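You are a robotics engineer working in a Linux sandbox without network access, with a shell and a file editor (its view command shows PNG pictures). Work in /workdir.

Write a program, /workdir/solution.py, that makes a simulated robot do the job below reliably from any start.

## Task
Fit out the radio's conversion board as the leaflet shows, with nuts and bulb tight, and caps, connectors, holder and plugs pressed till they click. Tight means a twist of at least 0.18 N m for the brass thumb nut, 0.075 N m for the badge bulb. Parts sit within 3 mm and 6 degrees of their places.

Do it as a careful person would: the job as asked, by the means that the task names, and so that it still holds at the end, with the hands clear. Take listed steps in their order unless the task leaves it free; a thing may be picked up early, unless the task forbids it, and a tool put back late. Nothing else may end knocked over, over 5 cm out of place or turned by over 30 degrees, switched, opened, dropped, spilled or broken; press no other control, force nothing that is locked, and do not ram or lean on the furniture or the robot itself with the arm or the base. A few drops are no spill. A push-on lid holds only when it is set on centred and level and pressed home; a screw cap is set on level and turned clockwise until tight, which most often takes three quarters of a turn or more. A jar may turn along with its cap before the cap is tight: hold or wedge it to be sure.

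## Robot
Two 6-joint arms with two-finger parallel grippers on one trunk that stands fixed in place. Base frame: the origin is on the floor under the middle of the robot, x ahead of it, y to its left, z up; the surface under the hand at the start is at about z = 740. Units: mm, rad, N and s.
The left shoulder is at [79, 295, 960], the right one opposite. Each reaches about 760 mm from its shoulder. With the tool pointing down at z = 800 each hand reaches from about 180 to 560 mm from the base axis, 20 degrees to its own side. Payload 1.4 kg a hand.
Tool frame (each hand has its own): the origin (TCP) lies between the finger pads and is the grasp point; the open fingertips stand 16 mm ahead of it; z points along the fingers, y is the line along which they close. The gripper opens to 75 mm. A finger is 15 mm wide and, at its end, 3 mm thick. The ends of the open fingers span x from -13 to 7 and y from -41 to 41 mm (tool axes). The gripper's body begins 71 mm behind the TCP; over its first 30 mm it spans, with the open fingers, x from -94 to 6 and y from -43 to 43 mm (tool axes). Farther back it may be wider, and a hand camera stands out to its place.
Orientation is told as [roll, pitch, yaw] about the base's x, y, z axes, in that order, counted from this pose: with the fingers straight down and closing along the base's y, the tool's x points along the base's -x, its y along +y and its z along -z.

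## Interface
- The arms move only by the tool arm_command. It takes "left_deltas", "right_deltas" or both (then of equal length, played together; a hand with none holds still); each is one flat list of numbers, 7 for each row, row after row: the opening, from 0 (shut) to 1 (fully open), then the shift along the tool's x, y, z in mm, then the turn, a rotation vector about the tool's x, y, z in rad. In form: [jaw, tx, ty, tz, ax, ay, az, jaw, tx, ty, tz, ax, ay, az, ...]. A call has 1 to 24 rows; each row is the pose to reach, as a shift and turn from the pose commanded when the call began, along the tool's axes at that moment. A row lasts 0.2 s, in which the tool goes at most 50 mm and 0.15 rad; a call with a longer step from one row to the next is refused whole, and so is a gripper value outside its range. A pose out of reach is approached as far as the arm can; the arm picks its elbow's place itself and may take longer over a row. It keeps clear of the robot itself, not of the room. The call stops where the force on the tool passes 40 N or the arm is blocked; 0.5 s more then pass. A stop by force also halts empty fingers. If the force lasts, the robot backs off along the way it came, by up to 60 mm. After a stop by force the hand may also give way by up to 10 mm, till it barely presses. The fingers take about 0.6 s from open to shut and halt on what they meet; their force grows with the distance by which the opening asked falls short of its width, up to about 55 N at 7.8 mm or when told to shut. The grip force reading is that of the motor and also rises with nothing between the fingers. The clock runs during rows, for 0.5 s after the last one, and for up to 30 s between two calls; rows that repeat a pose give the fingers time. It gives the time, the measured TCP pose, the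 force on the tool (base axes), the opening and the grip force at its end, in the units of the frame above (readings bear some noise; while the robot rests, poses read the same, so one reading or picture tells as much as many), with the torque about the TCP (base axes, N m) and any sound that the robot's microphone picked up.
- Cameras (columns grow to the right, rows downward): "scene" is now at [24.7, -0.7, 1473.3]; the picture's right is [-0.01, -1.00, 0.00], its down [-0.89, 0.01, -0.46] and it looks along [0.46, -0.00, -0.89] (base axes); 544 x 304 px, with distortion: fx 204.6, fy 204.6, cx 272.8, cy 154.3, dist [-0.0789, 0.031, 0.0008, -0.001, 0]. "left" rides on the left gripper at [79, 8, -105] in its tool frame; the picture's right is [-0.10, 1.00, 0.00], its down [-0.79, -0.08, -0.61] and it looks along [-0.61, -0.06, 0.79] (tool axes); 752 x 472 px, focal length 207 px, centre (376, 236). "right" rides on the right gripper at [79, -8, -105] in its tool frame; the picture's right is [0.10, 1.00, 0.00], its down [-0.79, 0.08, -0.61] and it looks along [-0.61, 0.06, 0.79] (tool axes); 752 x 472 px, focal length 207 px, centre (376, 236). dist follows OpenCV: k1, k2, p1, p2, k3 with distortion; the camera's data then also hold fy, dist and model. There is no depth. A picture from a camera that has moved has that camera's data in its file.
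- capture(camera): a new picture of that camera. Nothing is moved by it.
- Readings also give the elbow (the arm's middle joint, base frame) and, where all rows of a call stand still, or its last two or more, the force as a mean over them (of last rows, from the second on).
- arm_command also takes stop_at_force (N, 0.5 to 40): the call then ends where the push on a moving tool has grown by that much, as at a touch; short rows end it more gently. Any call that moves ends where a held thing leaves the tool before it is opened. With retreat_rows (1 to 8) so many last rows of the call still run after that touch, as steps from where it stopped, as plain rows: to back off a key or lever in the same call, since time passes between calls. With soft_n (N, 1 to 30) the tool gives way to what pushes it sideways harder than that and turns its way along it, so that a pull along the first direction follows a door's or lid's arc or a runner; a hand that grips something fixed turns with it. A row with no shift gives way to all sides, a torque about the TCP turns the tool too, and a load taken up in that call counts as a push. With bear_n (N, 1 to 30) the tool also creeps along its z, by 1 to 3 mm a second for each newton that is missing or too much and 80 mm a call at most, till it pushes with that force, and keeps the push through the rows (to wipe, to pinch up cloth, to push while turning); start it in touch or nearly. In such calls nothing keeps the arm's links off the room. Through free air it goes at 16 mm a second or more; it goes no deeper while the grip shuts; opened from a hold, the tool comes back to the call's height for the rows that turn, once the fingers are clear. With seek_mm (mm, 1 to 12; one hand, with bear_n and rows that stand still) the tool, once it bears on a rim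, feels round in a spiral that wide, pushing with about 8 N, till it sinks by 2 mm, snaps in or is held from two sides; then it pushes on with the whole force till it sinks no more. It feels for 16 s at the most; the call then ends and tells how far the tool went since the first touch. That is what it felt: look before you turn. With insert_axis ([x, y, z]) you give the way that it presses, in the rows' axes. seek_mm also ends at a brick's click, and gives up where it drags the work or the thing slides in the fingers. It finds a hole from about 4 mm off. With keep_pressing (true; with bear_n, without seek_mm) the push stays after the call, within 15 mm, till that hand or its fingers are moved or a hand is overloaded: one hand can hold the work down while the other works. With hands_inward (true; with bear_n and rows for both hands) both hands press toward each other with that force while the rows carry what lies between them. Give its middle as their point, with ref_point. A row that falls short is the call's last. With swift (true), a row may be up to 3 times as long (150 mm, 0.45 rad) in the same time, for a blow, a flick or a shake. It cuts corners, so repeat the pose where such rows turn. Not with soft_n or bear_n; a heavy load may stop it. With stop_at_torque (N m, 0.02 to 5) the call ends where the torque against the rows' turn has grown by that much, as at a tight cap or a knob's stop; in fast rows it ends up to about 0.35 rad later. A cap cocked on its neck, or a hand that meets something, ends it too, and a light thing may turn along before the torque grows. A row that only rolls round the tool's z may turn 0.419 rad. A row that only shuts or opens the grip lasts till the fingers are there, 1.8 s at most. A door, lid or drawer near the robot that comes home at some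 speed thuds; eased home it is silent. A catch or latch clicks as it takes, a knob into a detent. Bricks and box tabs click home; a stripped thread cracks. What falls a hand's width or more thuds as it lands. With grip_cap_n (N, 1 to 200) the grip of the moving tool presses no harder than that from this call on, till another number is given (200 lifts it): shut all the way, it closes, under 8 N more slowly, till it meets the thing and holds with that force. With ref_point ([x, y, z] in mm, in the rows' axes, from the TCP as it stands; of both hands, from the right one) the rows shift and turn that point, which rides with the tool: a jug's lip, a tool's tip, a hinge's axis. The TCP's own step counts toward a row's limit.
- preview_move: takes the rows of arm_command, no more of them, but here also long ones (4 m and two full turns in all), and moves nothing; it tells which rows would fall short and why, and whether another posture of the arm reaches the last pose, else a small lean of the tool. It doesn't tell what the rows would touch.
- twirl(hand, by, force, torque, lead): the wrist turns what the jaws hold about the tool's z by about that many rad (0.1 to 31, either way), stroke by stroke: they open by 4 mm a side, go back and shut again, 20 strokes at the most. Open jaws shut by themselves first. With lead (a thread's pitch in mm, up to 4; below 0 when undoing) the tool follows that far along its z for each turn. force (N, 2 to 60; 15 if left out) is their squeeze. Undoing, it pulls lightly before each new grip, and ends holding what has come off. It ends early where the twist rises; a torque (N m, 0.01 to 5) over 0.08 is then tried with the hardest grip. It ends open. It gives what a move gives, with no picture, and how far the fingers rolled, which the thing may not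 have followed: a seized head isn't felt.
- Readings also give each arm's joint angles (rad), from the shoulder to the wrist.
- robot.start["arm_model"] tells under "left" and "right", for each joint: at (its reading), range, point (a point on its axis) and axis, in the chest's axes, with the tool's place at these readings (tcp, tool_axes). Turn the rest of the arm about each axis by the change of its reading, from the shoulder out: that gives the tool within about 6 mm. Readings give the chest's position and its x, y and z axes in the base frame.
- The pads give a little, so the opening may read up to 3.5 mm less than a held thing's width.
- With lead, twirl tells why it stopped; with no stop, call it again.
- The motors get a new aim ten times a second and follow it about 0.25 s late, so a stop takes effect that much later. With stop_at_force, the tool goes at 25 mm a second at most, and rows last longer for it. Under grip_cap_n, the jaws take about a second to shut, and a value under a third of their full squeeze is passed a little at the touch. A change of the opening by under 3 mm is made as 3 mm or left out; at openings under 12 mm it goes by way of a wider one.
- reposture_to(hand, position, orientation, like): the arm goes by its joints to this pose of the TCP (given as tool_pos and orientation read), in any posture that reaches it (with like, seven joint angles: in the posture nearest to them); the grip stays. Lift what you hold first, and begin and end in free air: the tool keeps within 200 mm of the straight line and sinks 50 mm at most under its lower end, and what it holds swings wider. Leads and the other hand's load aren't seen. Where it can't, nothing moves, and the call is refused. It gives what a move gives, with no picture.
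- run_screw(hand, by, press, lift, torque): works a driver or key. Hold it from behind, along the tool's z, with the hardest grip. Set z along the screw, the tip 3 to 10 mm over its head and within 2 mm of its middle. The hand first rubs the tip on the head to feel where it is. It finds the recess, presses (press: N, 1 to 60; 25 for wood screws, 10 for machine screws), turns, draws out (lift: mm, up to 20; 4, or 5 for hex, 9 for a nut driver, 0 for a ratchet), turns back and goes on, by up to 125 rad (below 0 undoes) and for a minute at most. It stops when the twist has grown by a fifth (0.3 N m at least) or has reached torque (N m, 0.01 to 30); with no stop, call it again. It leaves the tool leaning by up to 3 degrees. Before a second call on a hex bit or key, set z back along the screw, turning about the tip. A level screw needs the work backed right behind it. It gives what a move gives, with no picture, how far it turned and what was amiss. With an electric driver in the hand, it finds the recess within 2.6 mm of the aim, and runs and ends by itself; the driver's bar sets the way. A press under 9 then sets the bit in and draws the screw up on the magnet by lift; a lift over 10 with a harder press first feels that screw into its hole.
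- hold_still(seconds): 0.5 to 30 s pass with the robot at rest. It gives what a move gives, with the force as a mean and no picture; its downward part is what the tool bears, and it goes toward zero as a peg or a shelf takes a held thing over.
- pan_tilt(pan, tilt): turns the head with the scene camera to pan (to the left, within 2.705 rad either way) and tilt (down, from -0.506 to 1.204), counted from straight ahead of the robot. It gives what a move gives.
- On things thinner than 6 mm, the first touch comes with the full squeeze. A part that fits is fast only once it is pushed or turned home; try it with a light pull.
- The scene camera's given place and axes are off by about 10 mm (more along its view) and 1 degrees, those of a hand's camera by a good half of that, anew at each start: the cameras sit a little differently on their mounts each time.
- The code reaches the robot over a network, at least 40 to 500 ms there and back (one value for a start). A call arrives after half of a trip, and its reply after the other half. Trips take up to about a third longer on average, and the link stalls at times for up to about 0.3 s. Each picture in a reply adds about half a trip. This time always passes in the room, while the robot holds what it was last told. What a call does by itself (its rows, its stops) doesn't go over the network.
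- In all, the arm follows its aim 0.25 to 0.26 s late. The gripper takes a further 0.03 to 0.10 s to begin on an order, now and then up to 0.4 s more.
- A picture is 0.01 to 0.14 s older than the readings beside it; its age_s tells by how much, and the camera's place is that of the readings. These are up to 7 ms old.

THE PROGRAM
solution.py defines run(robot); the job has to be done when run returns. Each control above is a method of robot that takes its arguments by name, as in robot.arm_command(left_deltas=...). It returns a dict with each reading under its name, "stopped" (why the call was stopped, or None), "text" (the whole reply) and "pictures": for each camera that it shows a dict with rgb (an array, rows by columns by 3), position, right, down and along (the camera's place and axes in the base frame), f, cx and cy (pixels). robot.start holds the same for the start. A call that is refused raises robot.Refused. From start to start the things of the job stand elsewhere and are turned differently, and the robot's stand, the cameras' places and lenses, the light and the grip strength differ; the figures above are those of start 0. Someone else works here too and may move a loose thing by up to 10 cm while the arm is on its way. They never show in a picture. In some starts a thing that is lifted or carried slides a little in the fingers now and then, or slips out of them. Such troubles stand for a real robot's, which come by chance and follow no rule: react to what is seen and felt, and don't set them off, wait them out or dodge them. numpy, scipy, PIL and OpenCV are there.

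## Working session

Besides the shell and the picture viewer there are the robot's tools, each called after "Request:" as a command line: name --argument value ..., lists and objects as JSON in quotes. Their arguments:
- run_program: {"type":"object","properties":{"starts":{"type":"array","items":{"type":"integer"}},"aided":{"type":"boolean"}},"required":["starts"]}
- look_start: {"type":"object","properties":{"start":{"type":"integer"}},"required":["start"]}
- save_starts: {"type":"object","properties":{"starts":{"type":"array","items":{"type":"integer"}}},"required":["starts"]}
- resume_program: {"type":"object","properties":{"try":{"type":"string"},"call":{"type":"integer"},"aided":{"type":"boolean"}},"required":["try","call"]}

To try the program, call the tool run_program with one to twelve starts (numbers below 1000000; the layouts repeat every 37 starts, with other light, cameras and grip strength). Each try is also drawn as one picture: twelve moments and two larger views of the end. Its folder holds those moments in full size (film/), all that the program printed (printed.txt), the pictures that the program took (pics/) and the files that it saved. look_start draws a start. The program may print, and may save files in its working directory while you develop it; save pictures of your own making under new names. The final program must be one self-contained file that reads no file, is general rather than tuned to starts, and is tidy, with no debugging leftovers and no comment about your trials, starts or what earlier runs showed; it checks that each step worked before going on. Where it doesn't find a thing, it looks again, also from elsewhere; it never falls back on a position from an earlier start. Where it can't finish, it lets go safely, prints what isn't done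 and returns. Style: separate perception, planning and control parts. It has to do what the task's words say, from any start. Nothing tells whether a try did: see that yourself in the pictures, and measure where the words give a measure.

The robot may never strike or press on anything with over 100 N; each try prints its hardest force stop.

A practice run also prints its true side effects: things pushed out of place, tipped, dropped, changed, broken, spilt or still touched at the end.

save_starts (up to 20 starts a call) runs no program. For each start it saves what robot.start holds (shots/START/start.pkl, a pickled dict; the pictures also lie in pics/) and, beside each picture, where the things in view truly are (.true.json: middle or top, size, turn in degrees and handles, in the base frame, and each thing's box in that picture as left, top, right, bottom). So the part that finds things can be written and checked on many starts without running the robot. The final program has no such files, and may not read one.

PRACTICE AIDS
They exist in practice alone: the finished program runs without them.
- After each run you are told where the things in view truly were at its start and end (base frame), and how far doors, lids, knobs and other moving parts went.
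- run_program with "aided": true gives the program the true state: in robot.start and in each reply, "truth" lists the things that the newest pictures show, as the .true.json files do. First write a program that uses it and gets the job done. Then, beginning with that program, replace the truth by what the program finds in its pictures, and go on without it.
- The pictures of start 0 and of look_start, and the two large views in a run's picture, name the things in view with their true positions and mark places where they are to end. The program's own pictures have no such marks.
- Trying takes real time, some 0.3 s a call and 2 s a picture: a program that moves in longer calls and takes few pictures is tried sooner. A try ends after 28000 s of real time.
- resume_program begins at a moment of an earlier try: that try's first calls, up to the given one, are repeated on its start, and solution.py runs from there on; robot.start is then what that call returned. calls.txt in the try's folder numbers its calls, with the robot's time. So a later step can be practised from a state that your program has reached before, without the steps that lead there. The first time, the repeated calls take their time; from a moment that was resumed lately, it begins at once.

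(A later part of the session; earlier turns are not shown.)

```bash
cd /workdir && cat src/c_belief.py src/e_scene.py
```

```text
# ======================================================================================
# Perception: what is believed
# ======================================================================================

class Belief:
    """The joint uncertainty of arms and things. Each member keeps its own best guess."""

    def __init__(self):
        self.cov, self.members = np.zeros((0, 0)), []

    def admit(self, member, spread):
        n = len(self.cov)
        self.cov = np.pad(self.cov, (0, len(spread)))
        self.cov[n:, n:] = np.diag(np.square(spread))
        self.members.append(member)
        return slice(n, len(self.cov))

    def spread(self, A):
        return A @ self.cov @ A.T

    def update(self, A, H, g, noise):
        """Takes in normal equations H z = g on z = A x + noise, x being the errors."""
        gain = self.cov @ A.T @ inv(np.eye(len(A)) + H @ (self.spread(A) + noise))
        correction = gain @ g
        self.cov = self.cov - gain @ H @ A @ self.cov
        self.cov = (self.cov + self.cov.T) / 2
        for member in self.members:
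            member.nudge(correction[member.slot])

    def replace(self, slot, A, noise):
        """The errors in a slot become A x + noise."""
        rows = A @ self.cov
        own = rows @ A.T + noise
        self.cov[slot], self.cov[:, slot] = rows, rows.T
        self.cov[slot, slot] = own

    def selector(self, slot):
        return np.eye(len(self.cov))[slot]


class Arm:
    """Where a tool and its camera truly are, given what the motors read."""
    OFFSET, BASE, MOUNT, PLAY, LOCAL, JITTER = (slice(0, 6), slice(6, 12), slice(12, 18),
                                                slice(18, 20), slice(20, 26), slice(26, 29))
    BACKLASH = 0.12 * DEG       # of the first joint, to either side
    FLEX = 0.2                  # mm / N by which a loaded tool gives way, unseen by the motors
    PASSING = np.r_[np.array([0.17, 0.09, 0.08, 0.12, 0.12, 0.12]) * DEG, 0.35, 0.35, 0.3]
    SPREAD = np.r_[np.array([1.1, 0.8, 0.8, 2.5, 2.0, 3.0]) * DEG, 5, 5, 3, 0.3 * DEG, 0.4 * DEG,
                   0.3 * DEG, [4] * 3, [0.4 * DEG] * 3, [0.08 * DEG] * 2, PASSING]

    def __init__(self, belief, name, start):
        self.belief, self.name, self.side = belief, name, 1 if name == "left" else -1
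        self.slot = belief.admit(self, self.SPREAD)
        self.errors = np.zeros(len(self.SPREAD))
        self.errors[[1, 9, 10, 18, 19]] = np.array([0.7, 0.22 * self.side, -0.6, 0.06, 0.06]) * DEG  # sag
        self.told_mount = inv(self.told_pose(start)) @ camera_pose(start["pictures"][name])
        self.q = solve_joints(self.side, self.told_pose(start))[0]
        self.gap, self.slack = start[name + "_finger_gap"], 0.0

    def told_pose(self, reply):
        R = Rotation.from_euler("xyz", reply[self.name + "_orientation"]).as_matrix()
        return pose(R @ FINGERS_DOWN, reply[self.name + "_tool_pos"])

    def moved_to(self, told, force):
        """Takes the readings after a move; the errors that belong to one posture fade."""
        q = solve_joints(self.side, told)[0]
        keep = np.r_[[0.985 * np.exp(-norm((q - self.q) * (2, 2, 2, 1, 1, 1)) / 1.4)] * 6, 0, 0, 0]
        flex = np.r_[np.zeros(8), self.FLEX * max(force[2] - 4, 0)]
        passing = slice(self.slot.start + self.LOCAL.start, self.slot.stop)
        self.belief.replace(passing, keep[:, None] * self.belief.selector(passing),
                            np.diag((1 - keep ** 2) * self.PASSING ** 2 + (0.6 * flex) ** 2))
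        self.errors[self.LOCAL.start:] = keep * self.errors[self.LOCAL.start:] + flex
        self.slack = np.clip(self.slack - (q[0] - self.q[0]), -self.BACKLASH, self.BACKLASH)
        self.q = q

    def nudge(self, by):
        self.errors += by

    @property
    def base(self):
        return twist(self.errors[self.BASE], shoulder(self.side))

    def _hang(self, q):
        """The side to which the gripper's weight takes up the play of the wrist's joints."""
        tool, points, axes = chain(self.side, q + self.errors[self.OFFSET])
        return np.tanh((np.cross(apply(tool, (-39, 0, -96)) - points[3:5], -UP) * axes[3:5]).sum(1) / 6)

    def _true_joints(self, q):
        slack = np.clip(self.slack - (q[0] - self.q[0]), -self.BACKLASH, self.BACKLASH)
        play = np.r_[slack, 0, 0, self._hang(q) * self.errors[self.PLAY], 0]
        return q + self.errors[self.OFFSET] + self.errors[self.LOCAL] + play

    def pose_at(self, q):
        return shifted(self.base @ chain(self.side, self._true_joints(q))[0], self.errors[self.JITTER])

    @property
    def pose(self):
        return self.pose_at(self.q)

    @property
    def mount(self):
        return self.told_mount @ twist(self.errors[self.MOUNT])

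    def reach(self, M):
        """Readings that put the tool at the poses M, and the room left to the joints' ends."""
        q, bend = solve_joints(self.side, inv(self.base) @ M)
        q = q - self.errors[self.OFFSET]
        room = np.minimum(q - JOINT_LOW, JOINT_HIGH - q).min(-1)
        return q, np.minimum(room, (bend - self.errors[2] - 0.25) / 3)

    def within_reach(self, M):
        """M, or the pose next to it on the same level that the arm can take."""
        inward = unit((shoulder(self.side) - M[:3, 3]) * (1, 1, 0))
        poses = shifted(M, np.outer((0, 10, 20, 35, 50, 70, -15, -30, -60), inward))
        return poses[np.minimum(self.reach(poses)[1], 0.01).argmax()]

    def joints_for(self, M):
        q = self.reach(M)[0]
        return q - (self._true_joints(q) - q - self.errors[self.OFFSET])

    def jacobian(self, camera=False):
        """The world twist of the tool, or of its camera, for each error of the belief."""
        _, points, axes = chain(self.side, self._true_joints(self.q))
        joints = adjoint(self.base) @ np.c_[np.cross(points, axes), axes].T
        mount = adjoint(self.pose @ self.mount) * camera
        own = np.c_[joints, adjoint(pose(p=shoulder(self.side))), mount,
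                    joints[:, 3:5] * self._hang(self.q), joints, np.eye(6, 3)]
        return own @ self.belief.selector(self.slot)


class Thing:
    """A thing that lies in the room (no parent), rides on another thing or is held by an arm."""

    def __init__(self, belief, kind):
        self.belief, self.kind = belief, kind
        self.slot = belief.admit(self, np.ones(6))
        self.parent, self.local, self.known = None, np.eye(4), False
        self.grain = np.inf     # the size of a pixel in the picture in which it was recognised

    def nudge(self, by):
        self.local = self.local @ twist(by)

    @property
    def pose(self):
        return self.parent.pose @ self.local if self.parent else self.local

    @property
    def middle(self):
        return apply(self.pose, self.kind.middle)

    @property
    def body(self):
        return self.kind.solids, self.pose

    @property
    def loose(self):
        return self.known and self.parent is None and self.kind in LOOSE_KINDS

    @property
    def held(self):
        return isinstance(self.parent, Arm)

    def rides_on(self, other):
        return self.parent is other or isinstance(self.parent, Thing) and self.parent.rides_on(other)

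    def jacobian(self):
        own = adjoint(self.pose) @ self.belief.selector(self.slot)
        return own + self.parent.jacobian() if self.parent else own

    def doubt(self, against, point):
        """The covariance of a point that rides on the thing, as seen from another thing."""
        return self.belief.spread((adjoint(pose(p=-point)) @ (self.jacobian() - against.jacobian()))[:3])

    def _own_noise(self, spread, axes):
        A = adjoint(pose(self.pose[:3, :3].T @ axes, self.kind.middle))
        return A @ np.diag(np.square(spread)) @ A.T

    def put(self, M, spread, parent=None):
        """Starts afresh at M; spread is about the middle, in the room's axes."""
        self.parent, self.known = parent, True
        self.local = inv(parent.pose) @ M if parent else M
        self.belief.replace(self.slot, 0 * self.belief.selector(self.slot),
                            self._own_noise(spread, np.eye(3)))

    def forget(self):
        self.hand_to(None)
        self.known = False

    def loosen(self, spread, axes=np.eye(3)):
        self.belief.cov[self.slot, self.slot] += self._own_noise(spread, axes)

    def hand_to(self, parent):
        """Changes the parent and keeps all that is known about the pose."""
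        M, A = self.pose, self.jacobian() - (parent.jacobian() if parent else 0)
        self.belief.replace(self.slot, adjoint(inv(M)) @ A, 0)
        self.parent, self.local = parent, inv(parent.pose) @ M if parent else M

    def constrain(self, M, spread, axes=np.eye(3), against=None):
        """Takes it as measured that the thing is at M, which rides on `against`."""
        frame = pose(axes, self.middle)
        A = adjoint(inv(frame)) @ (self.jacobian() - (against.jacobian() if against else 0))
        H = np.diag(1 / np.square(spread))
        self.belief.update(A, H, H @ untwist(inv(frame) @ M @ inv(self.pose) @ frame), 0)


def camera_pose(picture):
    u, _, v = np.linalg.svd(np.array([picture["right"], picture["down"], picture["along"]]).T)
    return pose(u @ v, picture["position"])


class Scene:
    """Everything that is known about the bench, kept up to date from the hand cameras."""
    CELL = 5.0
    CELLS = np.stack(np.meshgrid(np.arange(130, 850, CELL), np.arange(-720, 720, CELL), indexing="ij"), -1)
    AT_REST = np.array([20, 20, 0.2, 0.6 * DEG, 0.6 * DEG, 20 * DEG])

    def __init__(self, start):
        self.belief = Belief()
        self.arms = {name: Arm(self.belief, name, start) for name in ("left", "right")}
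        self.board, self.leaflet = Thing(self.belief, BOARD), Thing(self.belief, LEAFLET)
        self.parts, self.board_missed = [], False
        self.mat = np.zeros(self.CELLS.shape[:2], bool)

    @property
    def things(self):
        return [t for t in (self.board, self.leaflet, *self.parts) if t.known]

    @property
    def cord_end(self):
        """Where the cord leaves the power supply once that is in its tray."""
        return apply(self.board.pose, CORD_ROOT + (*TRAY_AT, BOARD_TOP))

    def loose(self, kind):
        return [t for t in self.parts if t.kind is kind and t.loose]

    def missing(self):
        return [k for k in LOOSE_KINDS if sum(t.kind is k for t in self.things) < k.count]

    def spare(self, kind):
        """A thing of that kind that stands for nothing yet."""
        thing = next((t for t in self.parts if t.kind is kind and not t.known), None)
        if thing is None:
            thing = Thing(self.belief, kind)
            self.parts.append(thing)
        return thing

    def overview(self, picture):
        """Places board and leaflet roughly from the head camera; tells whether both were seen."""
        view = View(picture, camera_pose(picture))
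        (board_score, board), (leaflet_score, leaflet) = find_board(view), find_leaflet(view)
        if board_score > 0.5 and leaflet_score > 0.35:
            self.board.put(self._as_before(board), [15, 15, 0.05, 1e-4, 1e-4, 2.5 * DEG])
            self.leaflet.put(leaflet, [7, 12, 0.05, 1e-4, 1e-4, 2 * DEG], self.board)
            self.leaflet.hand_to(None)
        return board_score > 0.5 and leaflet_score > 0.35

    def _as_before(self, M):
        """Of the two ways round of the board's outline, the one in which the board was known."""
        turned = self.board.known and M[:3, 0] @ self.board.pose[:3, 0] < 0
        return M @ pose(rot("z", np.pi * turned))

    def view_from(self, arm, picture):
        arm.q = solve_joints(arm.side, camera_pose(picture) @ inv(arm.told_mount))[0]
        view = View(picture, arm.pose @ arm.mount)
        view.arm = arm
        return view

    def bodies_around(self, view, but=()):
        """The grippers and all things in the picture, bar some."""
        bodies = [b for arm in self.arms.values() if arm not in but
                  for b in gripper_bodies(arm.pose, arm.gap)]
        return bodies + [t.body for t in self.things if t not in but and self.in_view(view, t)]

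    @staticmethod
    def in_view(view, thing):
        middle = thing.middle
        return view.shows(view.project(middle), -thing.kind.radius / view.pixel_size(middle))

    def footprint(self, thing, margin):
        """The cells of the mat under a thing and within a margin round it."""
        local = apply(inv(thing.pose), np.dstack([self.CELLS, np.full(self.mat.shape, thing.middle[2])]))
        return np.maximum(thing.kind.low - local, local - thing.kind.high).max(-1) < margin

    def on_board(self, point):
        return bool((abs(apply(inv(self.board.pose), point)) < BOARD.high)[:2].all())

    def floor_under(self, point):
        return TABLE + BOARD_TOP * self.on_board(point)

    # ---- following what is known

    def measure(self, view, thing, slack=np.zeros(6), axes=np.eye(3), reach=16):
        """Fits a thing that may have moved by `slack` to the picture. Gives the fit and a
        function that adopts it, or None where too little of the thing shows."""
        if not self.in_view(view, thing):
            return None, None
        middle, noise, both = thing.middle, picture_noise(view, thing), np.kron(np.eye(2), axes)
        A = adjoint(pose(p=-middle)) @ (thing.jacobian() - view.arm.jacobian(camera=True))
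        spread = self.belief.spread(A) + noise + both @ np.diag(np.square(slack)) @ both.T
        family = [thing] + [t for t in self.things if t.rides_on(thing)]
        others = self.bodies_around(view, family + [view.arm] * (thing.kind is OPEN_FINGERS))
        doubt = search_reach(view, middle, thing.kind.radius, spread)
        move = rough_move(view, thing.pose, spread) if thing is self.board and doubt > 1.5 * reach else np.zeros(6)
        reach = min(doubt, reach)
        fit = fit_model(view, [t.body for t in family], others, middle, spread, reach, move, 0.8)
        if fit and fit.share < 0.72 and reach < 10 and thing.kind in (BOARD, AMP) and not thing.held:
            wide = fit_model(view, [t.body for t in family], others, middle, 9 * spread, 10, move, 0.8)
            fit = wide if wide and wide.share > fit.share + 0.03 else fit

        def adopt():
            thing.loosen(slack, axes)
            self.belief.update(A, fit.H, fit.g, noise)
            view.camera = view.arm.pose @ view.arm.mount
            return True

        return (fit, adopt) if fit and fit.count >= min(0.5 * thing.kind.radius + 6, 100) else (None, None)

    def track(self, view, thing, slack=0.0, share=0.5, surprise=50, **search):
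        """True if the thing is about where it was believed, False if not, None if unseen."""
        turn = min(slack / thing.kind.radius, 15 * DEG)
        fit, adopt = self.measure(view, thing, [slack, slack, 0, 0, 0, turn], **search)
        return fit and bool(fit.share > share and fit.surprise < surprise) and adopt()

    def track_board(self, view):
        """Follows the board, and searches the whole picture where it is not found."""
        found = self.track(view, self.board, 0.15, 0.45, 20)
        if found is not None:
            found = bool(found or self.track(view, self.board, 2.5, 0.48) or self.track(view, self.board, 40, 0.6)
                         or self.track(view, self.board, 0.15, 0.3, 6))
            self.board_missed = not found
        return found

    def track_around(self, view, but):
        """Gets the camera's bearings from the board and the other things near by."""
        self.track_board(view)
        for thing in self.parts:
            if thing.loose and thing is not but and view.pixel_size(thing.middle) < 0.06 * thing.kind.radius + 0.4:
                self.track(view, thing, 0.3, 0.6, 16)

    def track_held(self, view, thing):
        """Follows a part in the fingers, which may be as it was, have slid down or have turned too."""
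        closing = view.arm.pose[:3, 1]
        level = unit(np.cross(closing, UP))
        axes, best, adopt, points = np.c_[level, closing, np.cross(level, closing)], 0.45, None, 0
        noise = 1 / thing.kind.radius   # of a share, as small parts have few edge points
        for aside, down, turn, handicap in ((0, 0, 0, 0), (0.6, 5, 0.7, 0.04 + noise), (1.5, 6, 6, 0.08 + 2.4 * noise)):
            fit, then = self.measure(view, thing, [aside, 0, down, 0, turn * DEG, 0], axes)
            if fit and fit.count > 0.7 * points:
                merit = fit.share - handicap - 0.1 * np.log(max(fit.surprise / 6, 1))
                points = max(points, fit.count)
                if merit > best:
                    best, adopt = merit, then
            if best > 0.68:
                break
        return adopt and adopt()

    def track_fingers(self, view):
        """The wide open fingers tell how the camera sits on its gripper."""
        fingers = self.spare(OPEN_FINGERS)
        fingers.put(view.arm.pose, np.full(6, 1e-4), view.arm)
        found = self.track(view, fingers, share=0.55)
        fingers.known = False
        return found

    # ---- finding what is not

    def survey(self, view, grain=1.9):
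        """Follows, forgets and finds the loose things that show in pixels finer than `grain`."""
        self.track_board(view)
        self.track(view, self.leaflet, share=0.4)
        doubted = []
        for thing in sorted(self.parts, key=lambda t: -t.kind.radius):
            if thing.loose and view.pixel_size(thing.middle) < grain:
                tracked, pixel = self.track(view, thing, 0.5), view.pixel_size(thing.middle)
                colours = self._colours_at(view, thing)
                if colours is not None and (not tracked or pixel < 0.8 * thing.grain):
                    doubted.append((thing, tracked or colours > 0.4 and pixel > 0.9 * thing.grain))
        for thing, _ in doubted:
            thing.known = False
        strange = unlike_mat(view.log)
        found = self._search(view, strange, grain)
        for thing, plausible in doubted:
            twin = next((f for f in found if overlap(f[:2], (thing.kind, thing.pose))), None)
            if twin is None:
                thing.known = bool(plausible)
            elif twin[0] is thing.kind and (view.pixel_size(thing.middle) < 1.1 * thing.grain or not plausible):
                self._settle(view, thing, twin[1])
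                found = [f for f in found if f is not twin]
            elif plausible and view.pixel_size(thing.middle) > thing.grain:
                thing.known = True
                found = [f for f in found if f is not twin]
        for kind, M in found:
            self._settle(view, self.spare(kind), M)
        self._chart_mat(view, strange)

    def _settle(self, view, thing, M):
        thing.put(M, self.AT_REST)
        thing.grain = view.pixel_size(thing.middle)
        thing.known = bool(self.track(view, thing, reach=5))

    def _colours_at(self, view, thing):
        """The share of the thing's place that shows its colours; None unless in plain sight."""
        own = silhouette(view, [thing.body], 0)
        sight = norm(thing.middle - view.eye)
        nearer = [b for b in self.bodies_around(view, [thing, self.board, self.leaflet])
                  if norm(b[1][:3, 3] - view.eye) < sight + 20]
        seen = own & ~silhouette(view, nearer, 2)
        if seen.sum() < max(0.75 * own.sum(), 25) or not view.shows(view.project(thing.middle), 15):
            return None
        return np.mean(np.min([mismatch(view.log[seen], c) for c in thing.kind.palette], axis=0) < 0.8)

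    def _search(self, view, strange, grain):
        """Kinds and poses that explain the patches of colour which no known thing covers."""
        found, wanted = [], self.missing()
        known = [(t.kind, t.pose) for t in self.parts if t.loose]
        bodies = self.bodies_around(view)
        slab = silhouette(view, [(BOARD.solids[:1], self.board.pose)], 2)
        fittings = [(BOARD.solids[1:], M) if solids is BOARD.solids else (solids, M) for solids, M in bodies]
        hidden = silhouette(view, fittings, 2)
        strange = np.where(slab, np.minimum(strange, mismatch(view.log, MDF)), strange)
        for palette in dict.fromkeys(kind.palette for kind in LOOSE_KINDS):
            unlike = np.min([mismatch(view.log, colour) for colour in palette], axis=0)
            for tolerance in (0.9, 0.25):
                for blob in blobs((unlike < tolerance) & (unlike < strange) & ~hidden):
                    spot = view.on_level(blob.mean(0), TABLE + 10)
                    floor = self.floor_under(view.on_level(blob.mean(0), TABLE + BOARD_TOP + 6))
                    kinds = [k for k in LOOSE_KINDS if k.palette == palette and (floor == TABLE or k in wanted)]
                    plain = view.pixel_size(spot) < grain and self._on_bench(spot) and view.shows(blob, 2).all()
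                    match = plain and recognise(view, kinds, blob, hidden, floor, bodies)
                    if match and not any(overlap(match, other) for other in found + known):
                        found.append(match)
                        bodies.append((match[0].solids, match[1]))
                        hidden = hidden | silhouette(view, bodies[-1:], 2)
        return found

    def _on_bench(self, spot):
        x, y = spot[:2] - self.board.pose[:2, 3]
        return -290 < x < 250 and -545 < y < 480

    def _chart_mat(self, view, strange):
        points = np.dstack([self.CELLS, np.full(self.mat.shape, TABLE)])
        uv = view.project(points)
        seen = view.shows(uv) & (norm(points - view.eye, axis=-1) < 2 * (view.eye[2] - TABLE))
        u, v = uv[seen].astype(int).T
        bare = cv2.dilate(strange, np.ones((3, 3), "u1"))[v, u] < 0.95
        self.mat[seen] = np.where(silhouette(view, self.bodies_around(view), 4)[v, u], self.mat[seen], bare)


def recognise(view, kinds, blob, hidden, floor, others):
    """Tries the ways in which the kinds could make this blob; gives the best kind and pose."""
    tried, matches = [], []

    def attempt(kind, M, share):
        if any(k is kind and angle_between(kind, M, N) < 35 * DEG for k, N in tried):
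            return
        tried.append((kind, M))
        middle, slack = apply(M, kind.middle), 2.5 + 0.06 * kind.radius
        spread = np.diag(np.square([slack, slack, 1, 1 * DEG, 1 * DEG, 12 * DEG]))
        fit = fit_model(view, [(kind.solids, M)], others, middle, spread,
                        min(search_reach(view, middle, kind.radius, spread), 12))
        if fit and fit.count >= 14 and fit.share > share:
            matches.append((kind, twist(fit.move, middle) @ M))

    def best():
        points = np.vstack([apply(M, kind.corners) for kind, M in matches])
        return min(matches, key=lambda m: shading_error(view, (m[0].solids, m[1]), others, points))

    guesses = [(score, kind, M) for kind in kinds for score, M in guess_poses(view, kind, blob, hidden, floor)]
    guesses.sort(key=lambda guess: -guess[0])
    for score, kind, M in guesses:
        if score > max(0.45, guesses[0][0] - 0.17) and len(tried) < 8:
            attempt(kind, M, 0.48)
    if not matches:
        return None
    kind, M = best()
    tried, matches = [(kind, M)], [(kind, M)]
    for turn in (np.pi, np.pi / 2, -np.pi / 2)[:3 if kind.radius < 16 else 1]:
        attempt(kind, twist(np.r_[0, 0, 0, turn * UP], apply(M, kind.middle)) @ M, 0.36)
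    M = best()[1]
    rest = settled(kind, M, floor)
    seen, middle = apply(M, kind.middle), apply(rest, kind.middle)
    return kind, shifted(rest, view.on_level(view.project(seen), middle[2]) - middle)


def overlap(a, b):
    """Whether two things, each a kind and a pose, lie in the same place."""
    def inside(kind, M, other, N):
        point = apply(inv(N) @ M, kind.middle)
        return ((point > other.low - 3) & (point < other.high + 3)).all()
    return inside(*a, *b) or inside(*b, *a)


def angle_between(kind, M, N):
    """The least turn that makes a thing at M look as it would at N."""
    R = M[:3, :3].T @ N[:3, :3]
    if not kind.turns:
        return np.arccos(np.clip(R[2, 2], -1, 1))
    same = rot("z", np.arange(kind.turns) * 2 * np.pi / kind.turns)
    return Rotation.from_matrix(R @ same).magnitude().min()


def settled(kind, M, floor=TABLE):
    """The resting pose next to M."""
    up = M[2, :3]
    if not kind.turns and abs(up[2]) < 0.7:
        R = rot("z", np.arctan2(M[1, 2], M[0, 2])) @ ON_SIDE
    else:
        k = abs(up).argmax()
        R = Rotation.align_vectors(UP, M[:3, k] * np.sign(up[k]))[0].as_matrix() @ M[:3, :3]
    return kind.resting(R, apply(M, kind.middle)[:2], floor)
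```

```bash
cd /workdir && cat src/f_planning.py
```

```text
# ======================================================================================
# Planning
# ======================================================================================

class Trouble(Exception):
    """A step did not go as planned; it may be tried again."""


YAWS, TILTS = np.arange(24) * 15 * DEG, np.arange(-60, 71, 5) * DEG
PICK_PLAY, RELEASE_PLAY, STROKE_PLAY = 14.0, 7.0, 10.0  # how much wider than the part the fingers open
STROKE_STEP = 7.5 * DEG
BEST_TILT = -8 * DEG    # the camera sees little of a place when it is tilted down toward the bench


@dataclass
class Grasps:
    """All ways to hold a kind: the tool's pose in the part's frame, width and cost."""
    tool: np.ndarray
    width: np.ndarray
    cost: np.ndarray


@cache
def distance_to(kind):
    """A function that looks up how far points in a kind's frame are from it."""
    step, low = max(kind.radius / 60, 0.8), kind.low - 15
    last = np.ceil((kind.high + 15 - low) / step).astype(int)
    grid = low + step * np.moveaxis(np.indices(last + 1), 0, -1)
    field = reduce(np.minimum, (s.distance(grid) for s in kind.solids if s.bulky))

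    def distance(points):
        cells = np.moveaxis((points - low) / step, -1, 0)
        inside = np.array([c.clip(0, n) for c, n in zip(cells, last)])
        return ndimage.map_coordinates(field, inside, order=1) + step * norm(cells - inside, axis=0)

    return distance


def room_round(kind, tools, balls):
    """For each tool pose in a part's frame, how far its balls stay from the part."""
    return (distance_to(kind)(apply(tools, balls[:, :3])) - balls[:, 3]).min(-1)


@cache
def grasps_of(kind):
    found = []
    for grip in kind.grips:
        balls = gripper_balls(grip.width + RELEASE_PLAY)
        for depth in np.arange(grip.depth, 14.1, 2)[:3]:
            for yaw in (np.array([0, 180]) + 90 * (grip.axis == "x")) * DEG:
                R = tool_axes(yaw, np.arange(-180, 180, 5) * DEG)
                tools = pose(R, grip.point - depth * R[:, :, 2])
                cost = 0.04 * (depth - grip.depth) + 0.005 * abs(grip.point[0])
                found += [(tool, grip.width, cost) for tool in tools[room_round(kind, tools, balls) > 1]]
    return Grasps(*map(np.array, zip(*found)))


def in_line(kind, M, tool, gap):
    """The pose into which the fingers have turned a part that lay at M, going by their gap."""
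    for grip in kind.grips:
        axis, closing = M[:3, "xy".index(grip.axis)], tool[:3, 1]
        if abs(grip.width - gap) < 4 and abs(axis[2]) < 0.5:
            turn = Rotation.align_vectors(closing * np.sign(axis @ closing), axis)[0].as_rotvec()
            return twist(np.r_[0, 0, 0, turn], apply(tool, (0, 0, 10))) @ M
    return M


def spins(kind, M):
    """The poses in which a thing is the same as at M."""
    turns = kind.turns or (len(YAWS) if abs(M[2, 2]) > 0.7 else 1)
    return M @ pose(rot("z", np.arange(turns) * 2 * np.pi / turns))


def leans_of(kind):
    """Poses, from its place, in which a part may be let go there: level or leaning on an edge."""
    angles = np.arange(-kind.lean, kind.lean + 0.01, 5 * DEG)
    edges = np.outer(-np.sign(angles.round(3)), (0, kind.high[1] - 3, 0))
    R = rot("x", angles)
    return pose(R, edges * (1 - 0.45 * abs(angles))[:, None] - (R @ edges[..., None])[..., 0])


def aligned(kind, M, like):
    """Of the poses in which a thing is the same as at M, the one next to `like`."""
    R = M[:3, :3].T @ like[:3, :3]
    spin = np.arctan2(R[1, 0] - R[0, 1], R[0, 0] + R[1, 1])
    if kind.turns:
        spin = np.round(spin * kind.turns / (2 * np.pi)) * 2 * np.pi / kind.turns
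    return M @ pose(rot("z", spin))


def tilt_of(R):
    return np.arctan2(-R[..., 2, 0], -R[..., 2, 2])


def lowest(tools, balls):
    return (tools[..., 2, :3] @ balls[:, :3].T - balls[:, 3]).min(-1) + tools[..., 2, 3]


def line(A, B, step=12.0):
    """Poses on the straight way from A to B, without A."""
    move = untwist(B @ inv(A), A[:3, 3])
    n = int(max(norm(move[:3]), 200 * norm(move[3:])) / step) + 1
    return np.array([twist(move * (i + 1) / n, A[:3, 3]) @ A for i in range(n)])


@dataclass
class Leg:
    """One pick and place; `start` and `end` are poses of the part."""
    arm: Arm
    start: np.ndarray
    grasp: np.ndarray           # the tool's pose in the part's frame
    gap: float                  # of the open fingers
    width: float = None         # of the part between them; None if that will show only then
    end: np.ndarray = None
    lean: np.ndarray = None     # if the end is the part's place: its pose there when it is let go


class RimSearch:
    """Where an opening lies from where it was seen, given the spots at which it was missed."""
    SPOTS = np.mgrid[-6:6.1:0.5, -6:6.1:0.5].reshape(2, -1).T

    def __init__(self, capture, doubt):
        self.capture, self.aim = capture, np.zeros(2)
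        self.odds = (1 + (self.SPOTS @ inv(1.5 * doubt + 0.8 * np.eye(2)) * self.SPOTS).sum(1) / 6) ** -4

    def _catches(self, at):
        return np.exp(-(norm(self.SPOTS - at, axis=-1) / self.capture) ** 3)

    def missed(self, at):
        self.odds *= 1 - 0.85 * self._catches(at)
        self.aim = self.SPOTS[(self._catches(self.SPOTS[:, None]) @ self.odds).argmax()]


class Planner:
    """Finds grasps, regrasps, viewpoints and paths in a scene."""
    FAR = 20.0                      # clearances are not told apart beyond this
    HOISTED = (0.15, 1.35, 1.4)     # shoulder, elbow and wrist with the hand raised high

    def __init__(self, scene):
        self.scene, self.arms = scene, list(scene.arms.values())
        self.dice, self.setbacks = np.random.default_rng(0), []     # tool poses at which a step failed

    def blur(self, shape):
        """Noise for costs, so that a way which has failed is not taken again and again."""
        return 0.15 * len(self.setbacks) * self.dice.random(shape)

    # ---- what the arms can do

    def clearance(self, tools, balls, but=()):
        """For each tool pose, how far the balls that it carries stay from all things."""
        x, y, z = centres = (tools[:, :3, :3] @ balls[:, :3].T + tools[:, :3, 3:]).swapaxes(0, 1).astype("f4")
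        room = np.minimum((np.maximum(x - TRUNK_FRONT, z - TRUNK_TOP) - balls[:, 3]).min(1), self.FAR)
        top = np.where(x > self.scene.leaflet.pose[0, 3] - 80, LEAFLET.high[2], 105)
        which, ball = np.nonzero(z - balls[:, 3] < TABLE + top + self.FAR)
        points, radii = centres[:, which, ball], balls[ball, 3].astype("f4")
        for thing in self.scene.things:
            if thing not in but and not thing.held:
                corners = apply(thing.pose, thing.kind.corners)
                close = np.arange(len(radii))
                for k in (1, 0, 2):
                    beyond = abs(points[k, close] - (corners[:, k].min() + corners[:, k].max()) / 2)
                    close = close[beyond - radii[close] < np.ptp(corners[:, k]) / 2 + self.FAR]
                local = apply(inv(thing.pose), points[:, close].T)
                np.minimum.at(room, which[close], distance_to(thing.kind)(local) - radii[close])
        return room

    def costs(self, tools, gap, lift=0.0, but=(), margin=1.5, floor=TABLE + 1.0, spare=0.03):
        """How awkward each tool pose is for either arm; infinite where it cannot be taken."""
        balls = gripper_balls(gap)
        room = np.array([np.minimum(arm.reach(tools)[1], arm.reach(shifted(tools, lift * UP))[1])
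                         for arm in self.arms])
        usable = (room.max(0) > spare) & (lowest(tools, balls) > floor)
        free = np.zeros(len(tools))
        free[usable] = self.clearance(tools[usable], balls, but)
        cost = 0.6 * np.exp(-np.maximum(free - margin, 0) / 2.5)
        cost = cost + 0.4 * np.exp(-np.maximum(room, -0.1) / 0.1) + 1.5 * np.exp(-np.maximum(room, 0) / 0.035)
        for M in self.setbacks:
            cost += np.exp(-(((tools - M)[:, :3] / (0.7, 0.7, 0.7, 60)) ** 2).sum((1, 2)))
        return np.where((room > spare) & usable & (free > margin), cost, np.inf)

    def can_take(self, arm, tool, width, thing):
        """Whether the arm reaches a pose with the thing, and its fingers have room there."""
        balls = gripper_balls(width)
        return (arm.reach(tool)[1] > -0.05 and lowest(tool, balls) > TABLE - 4
                and self.clearance(tool[None], balls, [thing])[0] > -3)

    # ---- getting a part from where it lies to its place

    def _holds(self, thing, tools, extra, play, lift, tilt_cost):
        """Of tool poses by choice and grasp: for each arm and grasp the least cost and its choice."""
        grasps = grasps_of(thing.kind)
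        cost = np.full((2,) + tools.shape[:2], np.inf)
        level = (abs(tools[..., 2, 1]) < 0.36) & (abs(tilt_of(tools)) < TILTS[-1])
        for width in set(grasps.width):
            some = level & (grasps.width == width)
            cost[:, some] = np.maximum(*[self.costs(tools[some], width + p, lift, [thing]) for p in (0, play)])
        steep = np.maximum(abs(tilt_of(tools)) - 35 * DEG, 0) / (15 * DEG)
        cost += tilt_cost * (((tilt_of(tools) - BEST_TILT) / (45 * DEG)) ** 2 + 2 * steep ** 2) + extra
        return cost.min(1), cost.argmin(1)

    def _room_on_mat(self, thing):
        """For each cell of the mat, how far it is from anything but the thing."""
        scene = self.scene
        bare = scene.mat | scene.footprint(thing, 10) & thing.loose
        for other in scene.things:
            if other is not thing:
                bare &= ~scene.footprint(other, 3)
        bare &= abs(scene.CELLS[..., 1] - scene.board.pose[1, 3]) < 440
        if thing.kind is PLUG:
            cords = scene.CELLS - scene.cord_end[:2]
            bare &= (norm(cords, axis=-1) < 230) & (cords @ scene.board.pose[:2, 0] < 0)
        return ndimage.distance_transform_edt(np.pad(bare, 1))[1:-1, 1:-1] * scene.CELL

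    def _room_at(self, room, xy):
        cells = (xy - self.scene.CELLS[0, 0]) / self.scene.CELL
        return ndimage.map_coordinates(room, np.moveaxis(cells, -1, 0), order=1)

    def _free_spots(self, thing, axes):
        """Spots on the bare mat, and by spot, axes and yaw the cost of laying the thing there."""
        scene, kind, room = self.scene, thing.kind, self._room_on_mat(thing)
        near = np.min([norm(scene.CELLS - shoulder(arm.side)[:2], axis=-1) for arm in self.arms], axis=0) < 660
        spots, left = [], room * near
        while left.max() > min((kind.high - kind.low)[:2]) / 2 + 14:
            spots.append(scene.CELLS[np.unravel_index(left.argmax(), left.shape)])
            left[norm(scene.CELLS - spots[-1], axis=-1) < 45] = 0
        spots = np.reshape(spots, (-1, 2))
        outlines = apply(kind.resting(rot("z", YAWS) @ axes[:, None], (0, 0)), kind.hull)[..., :2]
        gaps = self._room_at(room, spots[:, None, None, None] + outlines).min(-1)
        return spots, np.where(gaps > 9, np.exp(-gaps / 8), np.inf)

    @staticmethod
    def _layings(kind):
        """Axes in which a part may be let go on the mat, with the rest that it then takes."""
        rests = [R for R in kind.rests if R is kind.rests[0] or R is UPRIGHT]
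        layings = [(R, k, 0.0) for k, R in enumerate(rests)]
        for lean in np.arange(5 * DEG, kind.self_righting + 0.01, 5 * DEG) * (len(rests) - 1):
            layings += [(rot(grip.axis, way * lean), 1, 0.5 * (lean / kind.self_righting) ** 2)
                        for grip in kind.grips for way in (1, -1) if lean]
        return len(rests), *map(np.array, zip(*layings))

    def _stopovers(self, thing, axes):
        """Spots, and the cost of holding the part there by arm, spot, laying, yaw and grasp."""
        kind, grasps = thing.kind, grasps_of(thing.kind)
        spots, crowding = self._free_spots(thing, axes)
        tools = kind.resting(axes, (0, 0))[:, None] @ grasps.tool
        gap = grasps.width.max() + PICK_PLAY
        usable = ((abs(tools[..., 2, 1]) < 0.01) & (abs(tilt_of(tools)) < 61 * DEG)
                  & (lowest(tools, gripper_balls(gap)) > TABLE + 1))
        height = np.median(tools[usable][:, 2, 3])
        grid = pose(tool_axes(YAWS[:, None], TILTS), np.c_[spots, np.full(len(spots), height)][:, None, None])
        table = self.costs(grid.reshape(-1, 4, 4), gap, 30, [thing], min(3 + kind.radius / 4, 10), TABLE - 6, 0.08)
        table = table.reshape((2,) + grid.shape[:3]).astype("f4") + 0.1 * TILTS.astype("f4") ** 2
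        yaw = np.round(np.arctan2(-tools[..., 0, 1], tools[..., 1, 1]) / YAWS[1]).astype(int)
        tilt = abs(tilt_of(tools)[..., None] - TILTS).argmin(-1)
        cost = table[:, :, (yaw[:, None] + np.arange(len(YAWS))[:, None]) % len(YAWS), tilt[:, None]]
        return spots, cost + (np.where(usable, 0, np.inf)[:, None] + crowding[..., None]).astype("f4")

    def next_leg(self, thing, goal):
        """The first leg of the cheapest way to the goal, over regrasps on the mat if need be."""
        kind, grasps = thing.kind, grasps_of(thing.kind)
        starts, goals, leans = spins(kind, squared(thing)), spins(kind, goal), leans_of(kind)
        goals, leans = np.repeat(goals, len(leans), 0), np.tile(leans, (len(goals), 1, 1))
        pick, start = self._holds(thing, starts[:, None] @ grasps.tool, 0, PICK_PLAY, 30, 0.1)
        put, end = self._holds(thing, (goals @ leans)[:, None] @ grasps.tool, 3 * abs(leans[:, 2, 1:2]), RELEASE_PLAY,
                               kind.entry + kind.approach, kind.tilt_cost)
        if np.isinf(put.min()):
            raise Trouble(f"the place of the {kind.name} is out of reach")
        own = 1 + grasps.cost + self.blur(pick.shape)
        onward = put
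        if np.isfinite(pick.min()) and (pick + own + put).min() > put.min() + 2.2:
            rests, axes, settles, risk = self._layings(kind)
            spots, stop = self._stopovers(thing, axes)
            for _ in range(3):
                value = (stop[:, :, :rests] + (own + onward).astype("f4")[:, None, None, None]).min((0, 4))
                if not kind.turns:
                    upright = axes[:rests, 2, 2] > 0.9
                    value[:, upright] = value[:, upright].min(-1, keepdims=True)
                via = stop + (value[:, settles] + risk[:, None]).astype("f4")[..., None]
                onward = np.minimum(put, via.min((1, 2, 3), initial=np.inf))
        total = pick + own + onward
        a, g = np.unravel_index(total.argmin(), total.shape)
        if np.isinf(total[a, g]):
            return self.haul(thing)
        width = grasps.width[g]
        leg = Leg(self.arms[a], starts[start[a, g]], grasps.tool[g], width + PICK_PLAY, width, goals[end[a, g]])
        if put[a, g] <= onward[a, g]:
            leg.lean = leans[end[a, g]]
        else:
            spot, laying, yaw = np.unravel_index(via[a, ..., g].argmin(), via.shape[1:4])
            leg.end = kind.resting(rot("z", YAWS[yaw]) @ axes[laying], spots[spot])
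        return leg

    def haul(self, thing):
        """A leg that pinches a part at any angle at all, only to bring it within easy reach."""
        kind, start, tilts = thing.kind, squared(thing), np.r_[-40:40:10, 40:58:2] * DEG
        leans = start[:3, :3] @ rot("x", np.unique(np.linspace(-1, 1, 5) * kind.lean)) @ start[:3, :3].T
        R = (leans[:, None, None] @ tool_axes(np.arange(0, 360, 5)[:, None] * DEG, tilts)).reshape(-1, 3, 3)
        ideal = np.array([pose(R, apply(start, grip.point) - grip.depth * R[:, :, 2]) for grip in kind.grips])
        shallow, short = -(13 - kind.grips[0].depth) * R[:, :, 2], -min(kind.radius / 4, 12) * R[:, :, 2] * (1, 1, 0)
        tools = np.array([shifted(ideal, by) for by in (0, shallow, shallow + short)])
        some = np.max([arm.reach(tools)[1] for arm in self.arms], axis=0) > -0.03
        some[some] = room_round(kind, inv(start) @ tools[some], gripper_balls(FULL_GAP)[::12]) > 1
        tools, ideal = tools[some], np.broadcast_to(ideal, tools.shape)[some]
        best = np.inf, None
        for gap in np.linspace(min(grip.width for grip in kind.grips) + PICK_PLAY, FULL_GAP, 5):
            balls = gripper_balls(gap)
            lifted = shifted(tools, np.outer(np.clip(TABLE + 1.2 - lowest(tools, balls), 0, 5), UP))
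            room = room_round(kind, inv(start) @ lifted, balls)
            fits = lifted[room > 1]
            cost = (self.costs(fits, gap, 25, [thing], -2, spare=-0.03) + 2 * np.exp(-room[room > 1] / 3) + gap / 100
                    + 0.3 * tilt_of(fits) ** 2 + 6 * fits[:, 2, 1] ** 2 + self.blur((2, len(fits)))
                    + 0.03 * norm(fits - ideal[room > 1], axis=(1, 2))
                    + bool(kind.turns) * kind.radius / 15 * (1 - abs(fits[:, :3, 1] @ start[:3, :3]).max(1)))
            if cost.min(initial=np.inf) < best[0]:
                a, k = np.unravel_index(cost.argmin(), cost.shape)
                best = cost.min(), Leg(self.arms[a], start, inv(start) @ fits[k], gap)
        if best[1] is None:
            raise Trouble(f"the {kind.name} is out of reach")
        return best[1]

    def resting_place(self, thing, leg):
        """Where a held part can be laid as it lay, within easy reach; at worst where it came from."""
        start, arm = leg.start, leg.arm
        spots, crowding = self._free_spots(thing, start[None, :3, :3])
        ends = thing.kind.resting(rot("z", YAWS) @ start[:3, :3], spots[:, None]).reshape(-1, 4, 4)
        cost = self.costs(ends @ leg.grasp, leg.width + PICK_PLAY, 30, [thing], 3, TABLE - 3)[self.arms.index(arm)]
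        cost += np.maximum(norm(ends[:, :2, 3] - shoulder(arm.side)[:2], axis=1) - 430, 0) / 150
        cost -= 0.5 * (thing.kind is SUPPLY) * ends[:, :3, 0] @ self.scene.board.pose[:3, 0]
        cost += 2 * crowding.ravel() + norm(ends[:, :3, 3] - start[:3, 3], axis=1) / 1000 + self.blur(cost.shape)
        return start if np.isinf(cost.min(initial=np.inf)) else ends[cost.argmin()]

    # ---- working on a part that is in its place

    def stroke(self, thing, seat):
        """An arm, the tool's poses in the seat's frame for one clockwise stroke, and the width."""
        grasps = grasps_of(thing.kind)
        tilts = tilt_of(grasps.tool)
        some = np.flatnonzero((abs(tilts) < 61 * DEG) & (grasps.tool[:, 1, 1] > 0.9))
        tools = pose(rot("z", -np.arange(0, 2 * np.pi - 0.01, STROKE_STEP)))[:, None] @ grasps.tool[some]
        width = grasps.width[0]
        cost = np.maximum(*[self.costs(seat @ tools.reshape(-1, 4, 4), width + play, 12, [thing])
                            for play in (0, STROKE_PLAY)]).reshape((2,) + tools.shape[:2])
        own = grasps.cost[some] + 0.5 * tilts[some] ** 2 + self.blur((2, 1, len(some)))
        best = np.inf, None
        for steps in (18, 15, 12, 9, 7, 5, 3, 2):
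            total = sum(np.roll(cost, -k, 1) for k in range(steps + 1)) / (steps + 1) + own + 8 / steps
            a, first, g = np.unravel_index(total.argmin(), total.shape)
            if total[a, first, g] < best[0]:
                best = total[a, first, g], (self.arms[a], np.roll(tools[:, g], -first, 0)[:steps + 1], width)
        if best[1] is None:
            raise Trouble(f"no way to turn the {thing.kind.name}")
        return best[1]

    def poke(self, thing, seat):
        """An arm, the tool's pose in the seat's frame with its shut fingers on top of the part,
        and the point of the tool that touches."""
        R = tool_axes(YAWS[:, None], TILTS).reshape(-1, 3, 3)
        tips = np.array([(FINGER_FRONT, 0, FINGER[0, 0]), (FINGER[0, 1], 0, FINGER[0, 0])])
        points = np.exp(-(R[:, 2] @ tips.T)) @ tips / np.exp(-(R[:, 2] @ tips.T)).sum(1, keepdims=True)
        tools = pose(R, thing.kind.high[2] * UP - (R @ points[..., None])[..., 0])
        cost = self.costs(seat @ tools, 0, 30, [thing]) + tilt_of(R) ** 2 + self.blur((2, len(R)))
        a, k = np.unravel_index(cost.argmin(), cost.shape)
        if np.isinf(cost[a, k]):
            raise Trouble(f"no way to press on the {thing.kind.name}")
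        return self.arms[a], tools[k], points[k]

    # ---- looking and travelling

    def viewpoint(self, point, distance, arm=None, sight=-UP):
        """An arm and a tool pose from which its camera sees the point along about `sight`."""
        rays = unit(np.array([(x, 0, 1) for x in (-0.3, -0.1, 0.12)]))
        R = tool_axes(YAWS[:, None], np.arange(-20, 51, 10) * DEG).reshape(-1, 1, 3, 3)
        reaches = np.array([1, 1.15, 1.35, 1.7, 2.2])[:, None, None]
        looks = (R @ rays[..., None])[..., 0] + 0 * reaches[..., None]
        tools = pose(R, point - looks * distance * reaches[..., None] - R @ CAMERA_AT).reshape(-1, 4, 4)
        cost = self.costs(tools, FULL_GAP, margin=12, floor=TABLE + 25)
        cost += (1.5 * np.log(reaches) + 1.5 * (1 - looks @ sight) + 0.15 * (rays[:, 0] + 0.3)).ravel()
        cost += self.blur(cost.shape)
        for row, other in zip(cost, self.arms):
            row += 0.06 * norm(other.reach(tools)[0] - other.q, axis=1) + (np.inf if arm not in (None, other) else 0)
        sights = apply(tools, CAMERA_AT) - point
        bodies = [t.body for t in self.scene.things if norm(t.middle - point) > 5]
        cost += 2.0 * (cast(point + 6 * UP, unit(sights), bodies)[0] < norm(sights, axis=1))
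        a, k = np.unravel_index(cost.argmin(), cost.shape)
        if np.isinf(cost[a, k]):
            raise Trouble("there is no viewpoint")
        return self.arms[a], tools[k]

    @staticmethod
    def raised(arm, M, balls, level):
        """M lifted till all balls are over the level, and drawn into reach if need be."""
        return arm.within_reach(shifted(M, max(level - lowest(M, balls), 0) * UP))

    def path(self, arm, target, balls):
        """Readings that lead the tool up, across over everything, and down to the target."""
        here = arm.pose
        for level in TABLE + np.array([45, 75, 110, 150, 200, 260]):
            tops = [self.raised(arm, M, balls, level) for M in (here, target)]
            if arm.reach(np.array(tops))[1].min() < 0:
                continue
            q0, q1 = (arm.joints_for(top) for top in tops)
            across = np.linspace(q0, q1, int(abs(q1 - q0).max() / 0.03) + 2)[1:]
            tools = np.array([arm.pose_at(q) for q in across])
            ends = self.clearance(np.array([here, target]), balls).min()
            if (lowest(tools, balls).min() > TABLE + 40
                    and self.clearance(tools, balls).min() > (14 if level < TABLE + 150 else min(ends, 8) - 1)):
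                up, down = line(here, tops[0]), line(tops[1], target)
                return [*map(arm.joints_for, up), *across, *map(arm.joints_for, down)]
        raise Trouble("no free path")

    def lead_in(self, arm, target, balls, supply):
        """Readings that take the supply to a spot from which its cord will trail behind it to
        the target, or None where it will anyway. Across the board the cord has to hang free."""
        here, there = supply.pose, target @ supply.local
        outward = -unit(there[:3, 0] * (1, 1, 0))
        crossing = (there[:3, 3] - here[:3, 3]) @ outward > 40 and self.scene.on_board((here + there)[:3, 3] / 2)
        straight = here[:3, 0] @ there[:3, 0] > 0.65 and not self.setbacks
        if not crossing and (straight or not self.scene.on_board(there[:3, 3])):
            return None
        heights = (250, 215, 180, 145) if crossing else (65, 80, 100)
        angles, ranks = (a.ravel() for a in np.meshgrid(np.arange(-90, 91, 15) * DEG, range(len(heights))))
        root, ways = apply(there, CORD_ROOT), rot("z", angles) @ outward
        tools = shifted(target, 160 * ways - 35 * outward + np.outer(TABLE + np.take(heights, ranks) - root[2], UP))
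        cords = root + np.array([110, 140, 170])[:, None, None] * ways
        cost = np.exp(-self._room_at(self._room_on_mat(supply), cords[..., :2]) / 15).sum(0) * crossing
        cost += 0.3 * angles ** 2 + 0.35 * ranks + 2 * self.blur(cost.shape)
        cost += 9 * (arm.reach(tools)[1] < 0.01) + 9 * (self.clearance(tools, balls) < 12)
        if cost.min() > 8:
            return None
        if not crossing:
            return self.path(arm, tools[cost.argmin()], balls)
        up = [*map(arm.joints_for, line(arm.pose, self.raised(arm, arm.pose, balls, TABLE + 110)))]
        down = arm.joints_for(tools[cost.argmin()])
        return [*up, *(np.r_[q[0], self.HOISTED, q[4:]] for q in (up[-1], down)), down]


def squared(thing):
    """The pose of a thing with its small errors of lean taken out."""
    M = settled(thing.kind, thing.pose)
    return shifted(M, thing.middle - apply(M, thing.kind.middle))
```

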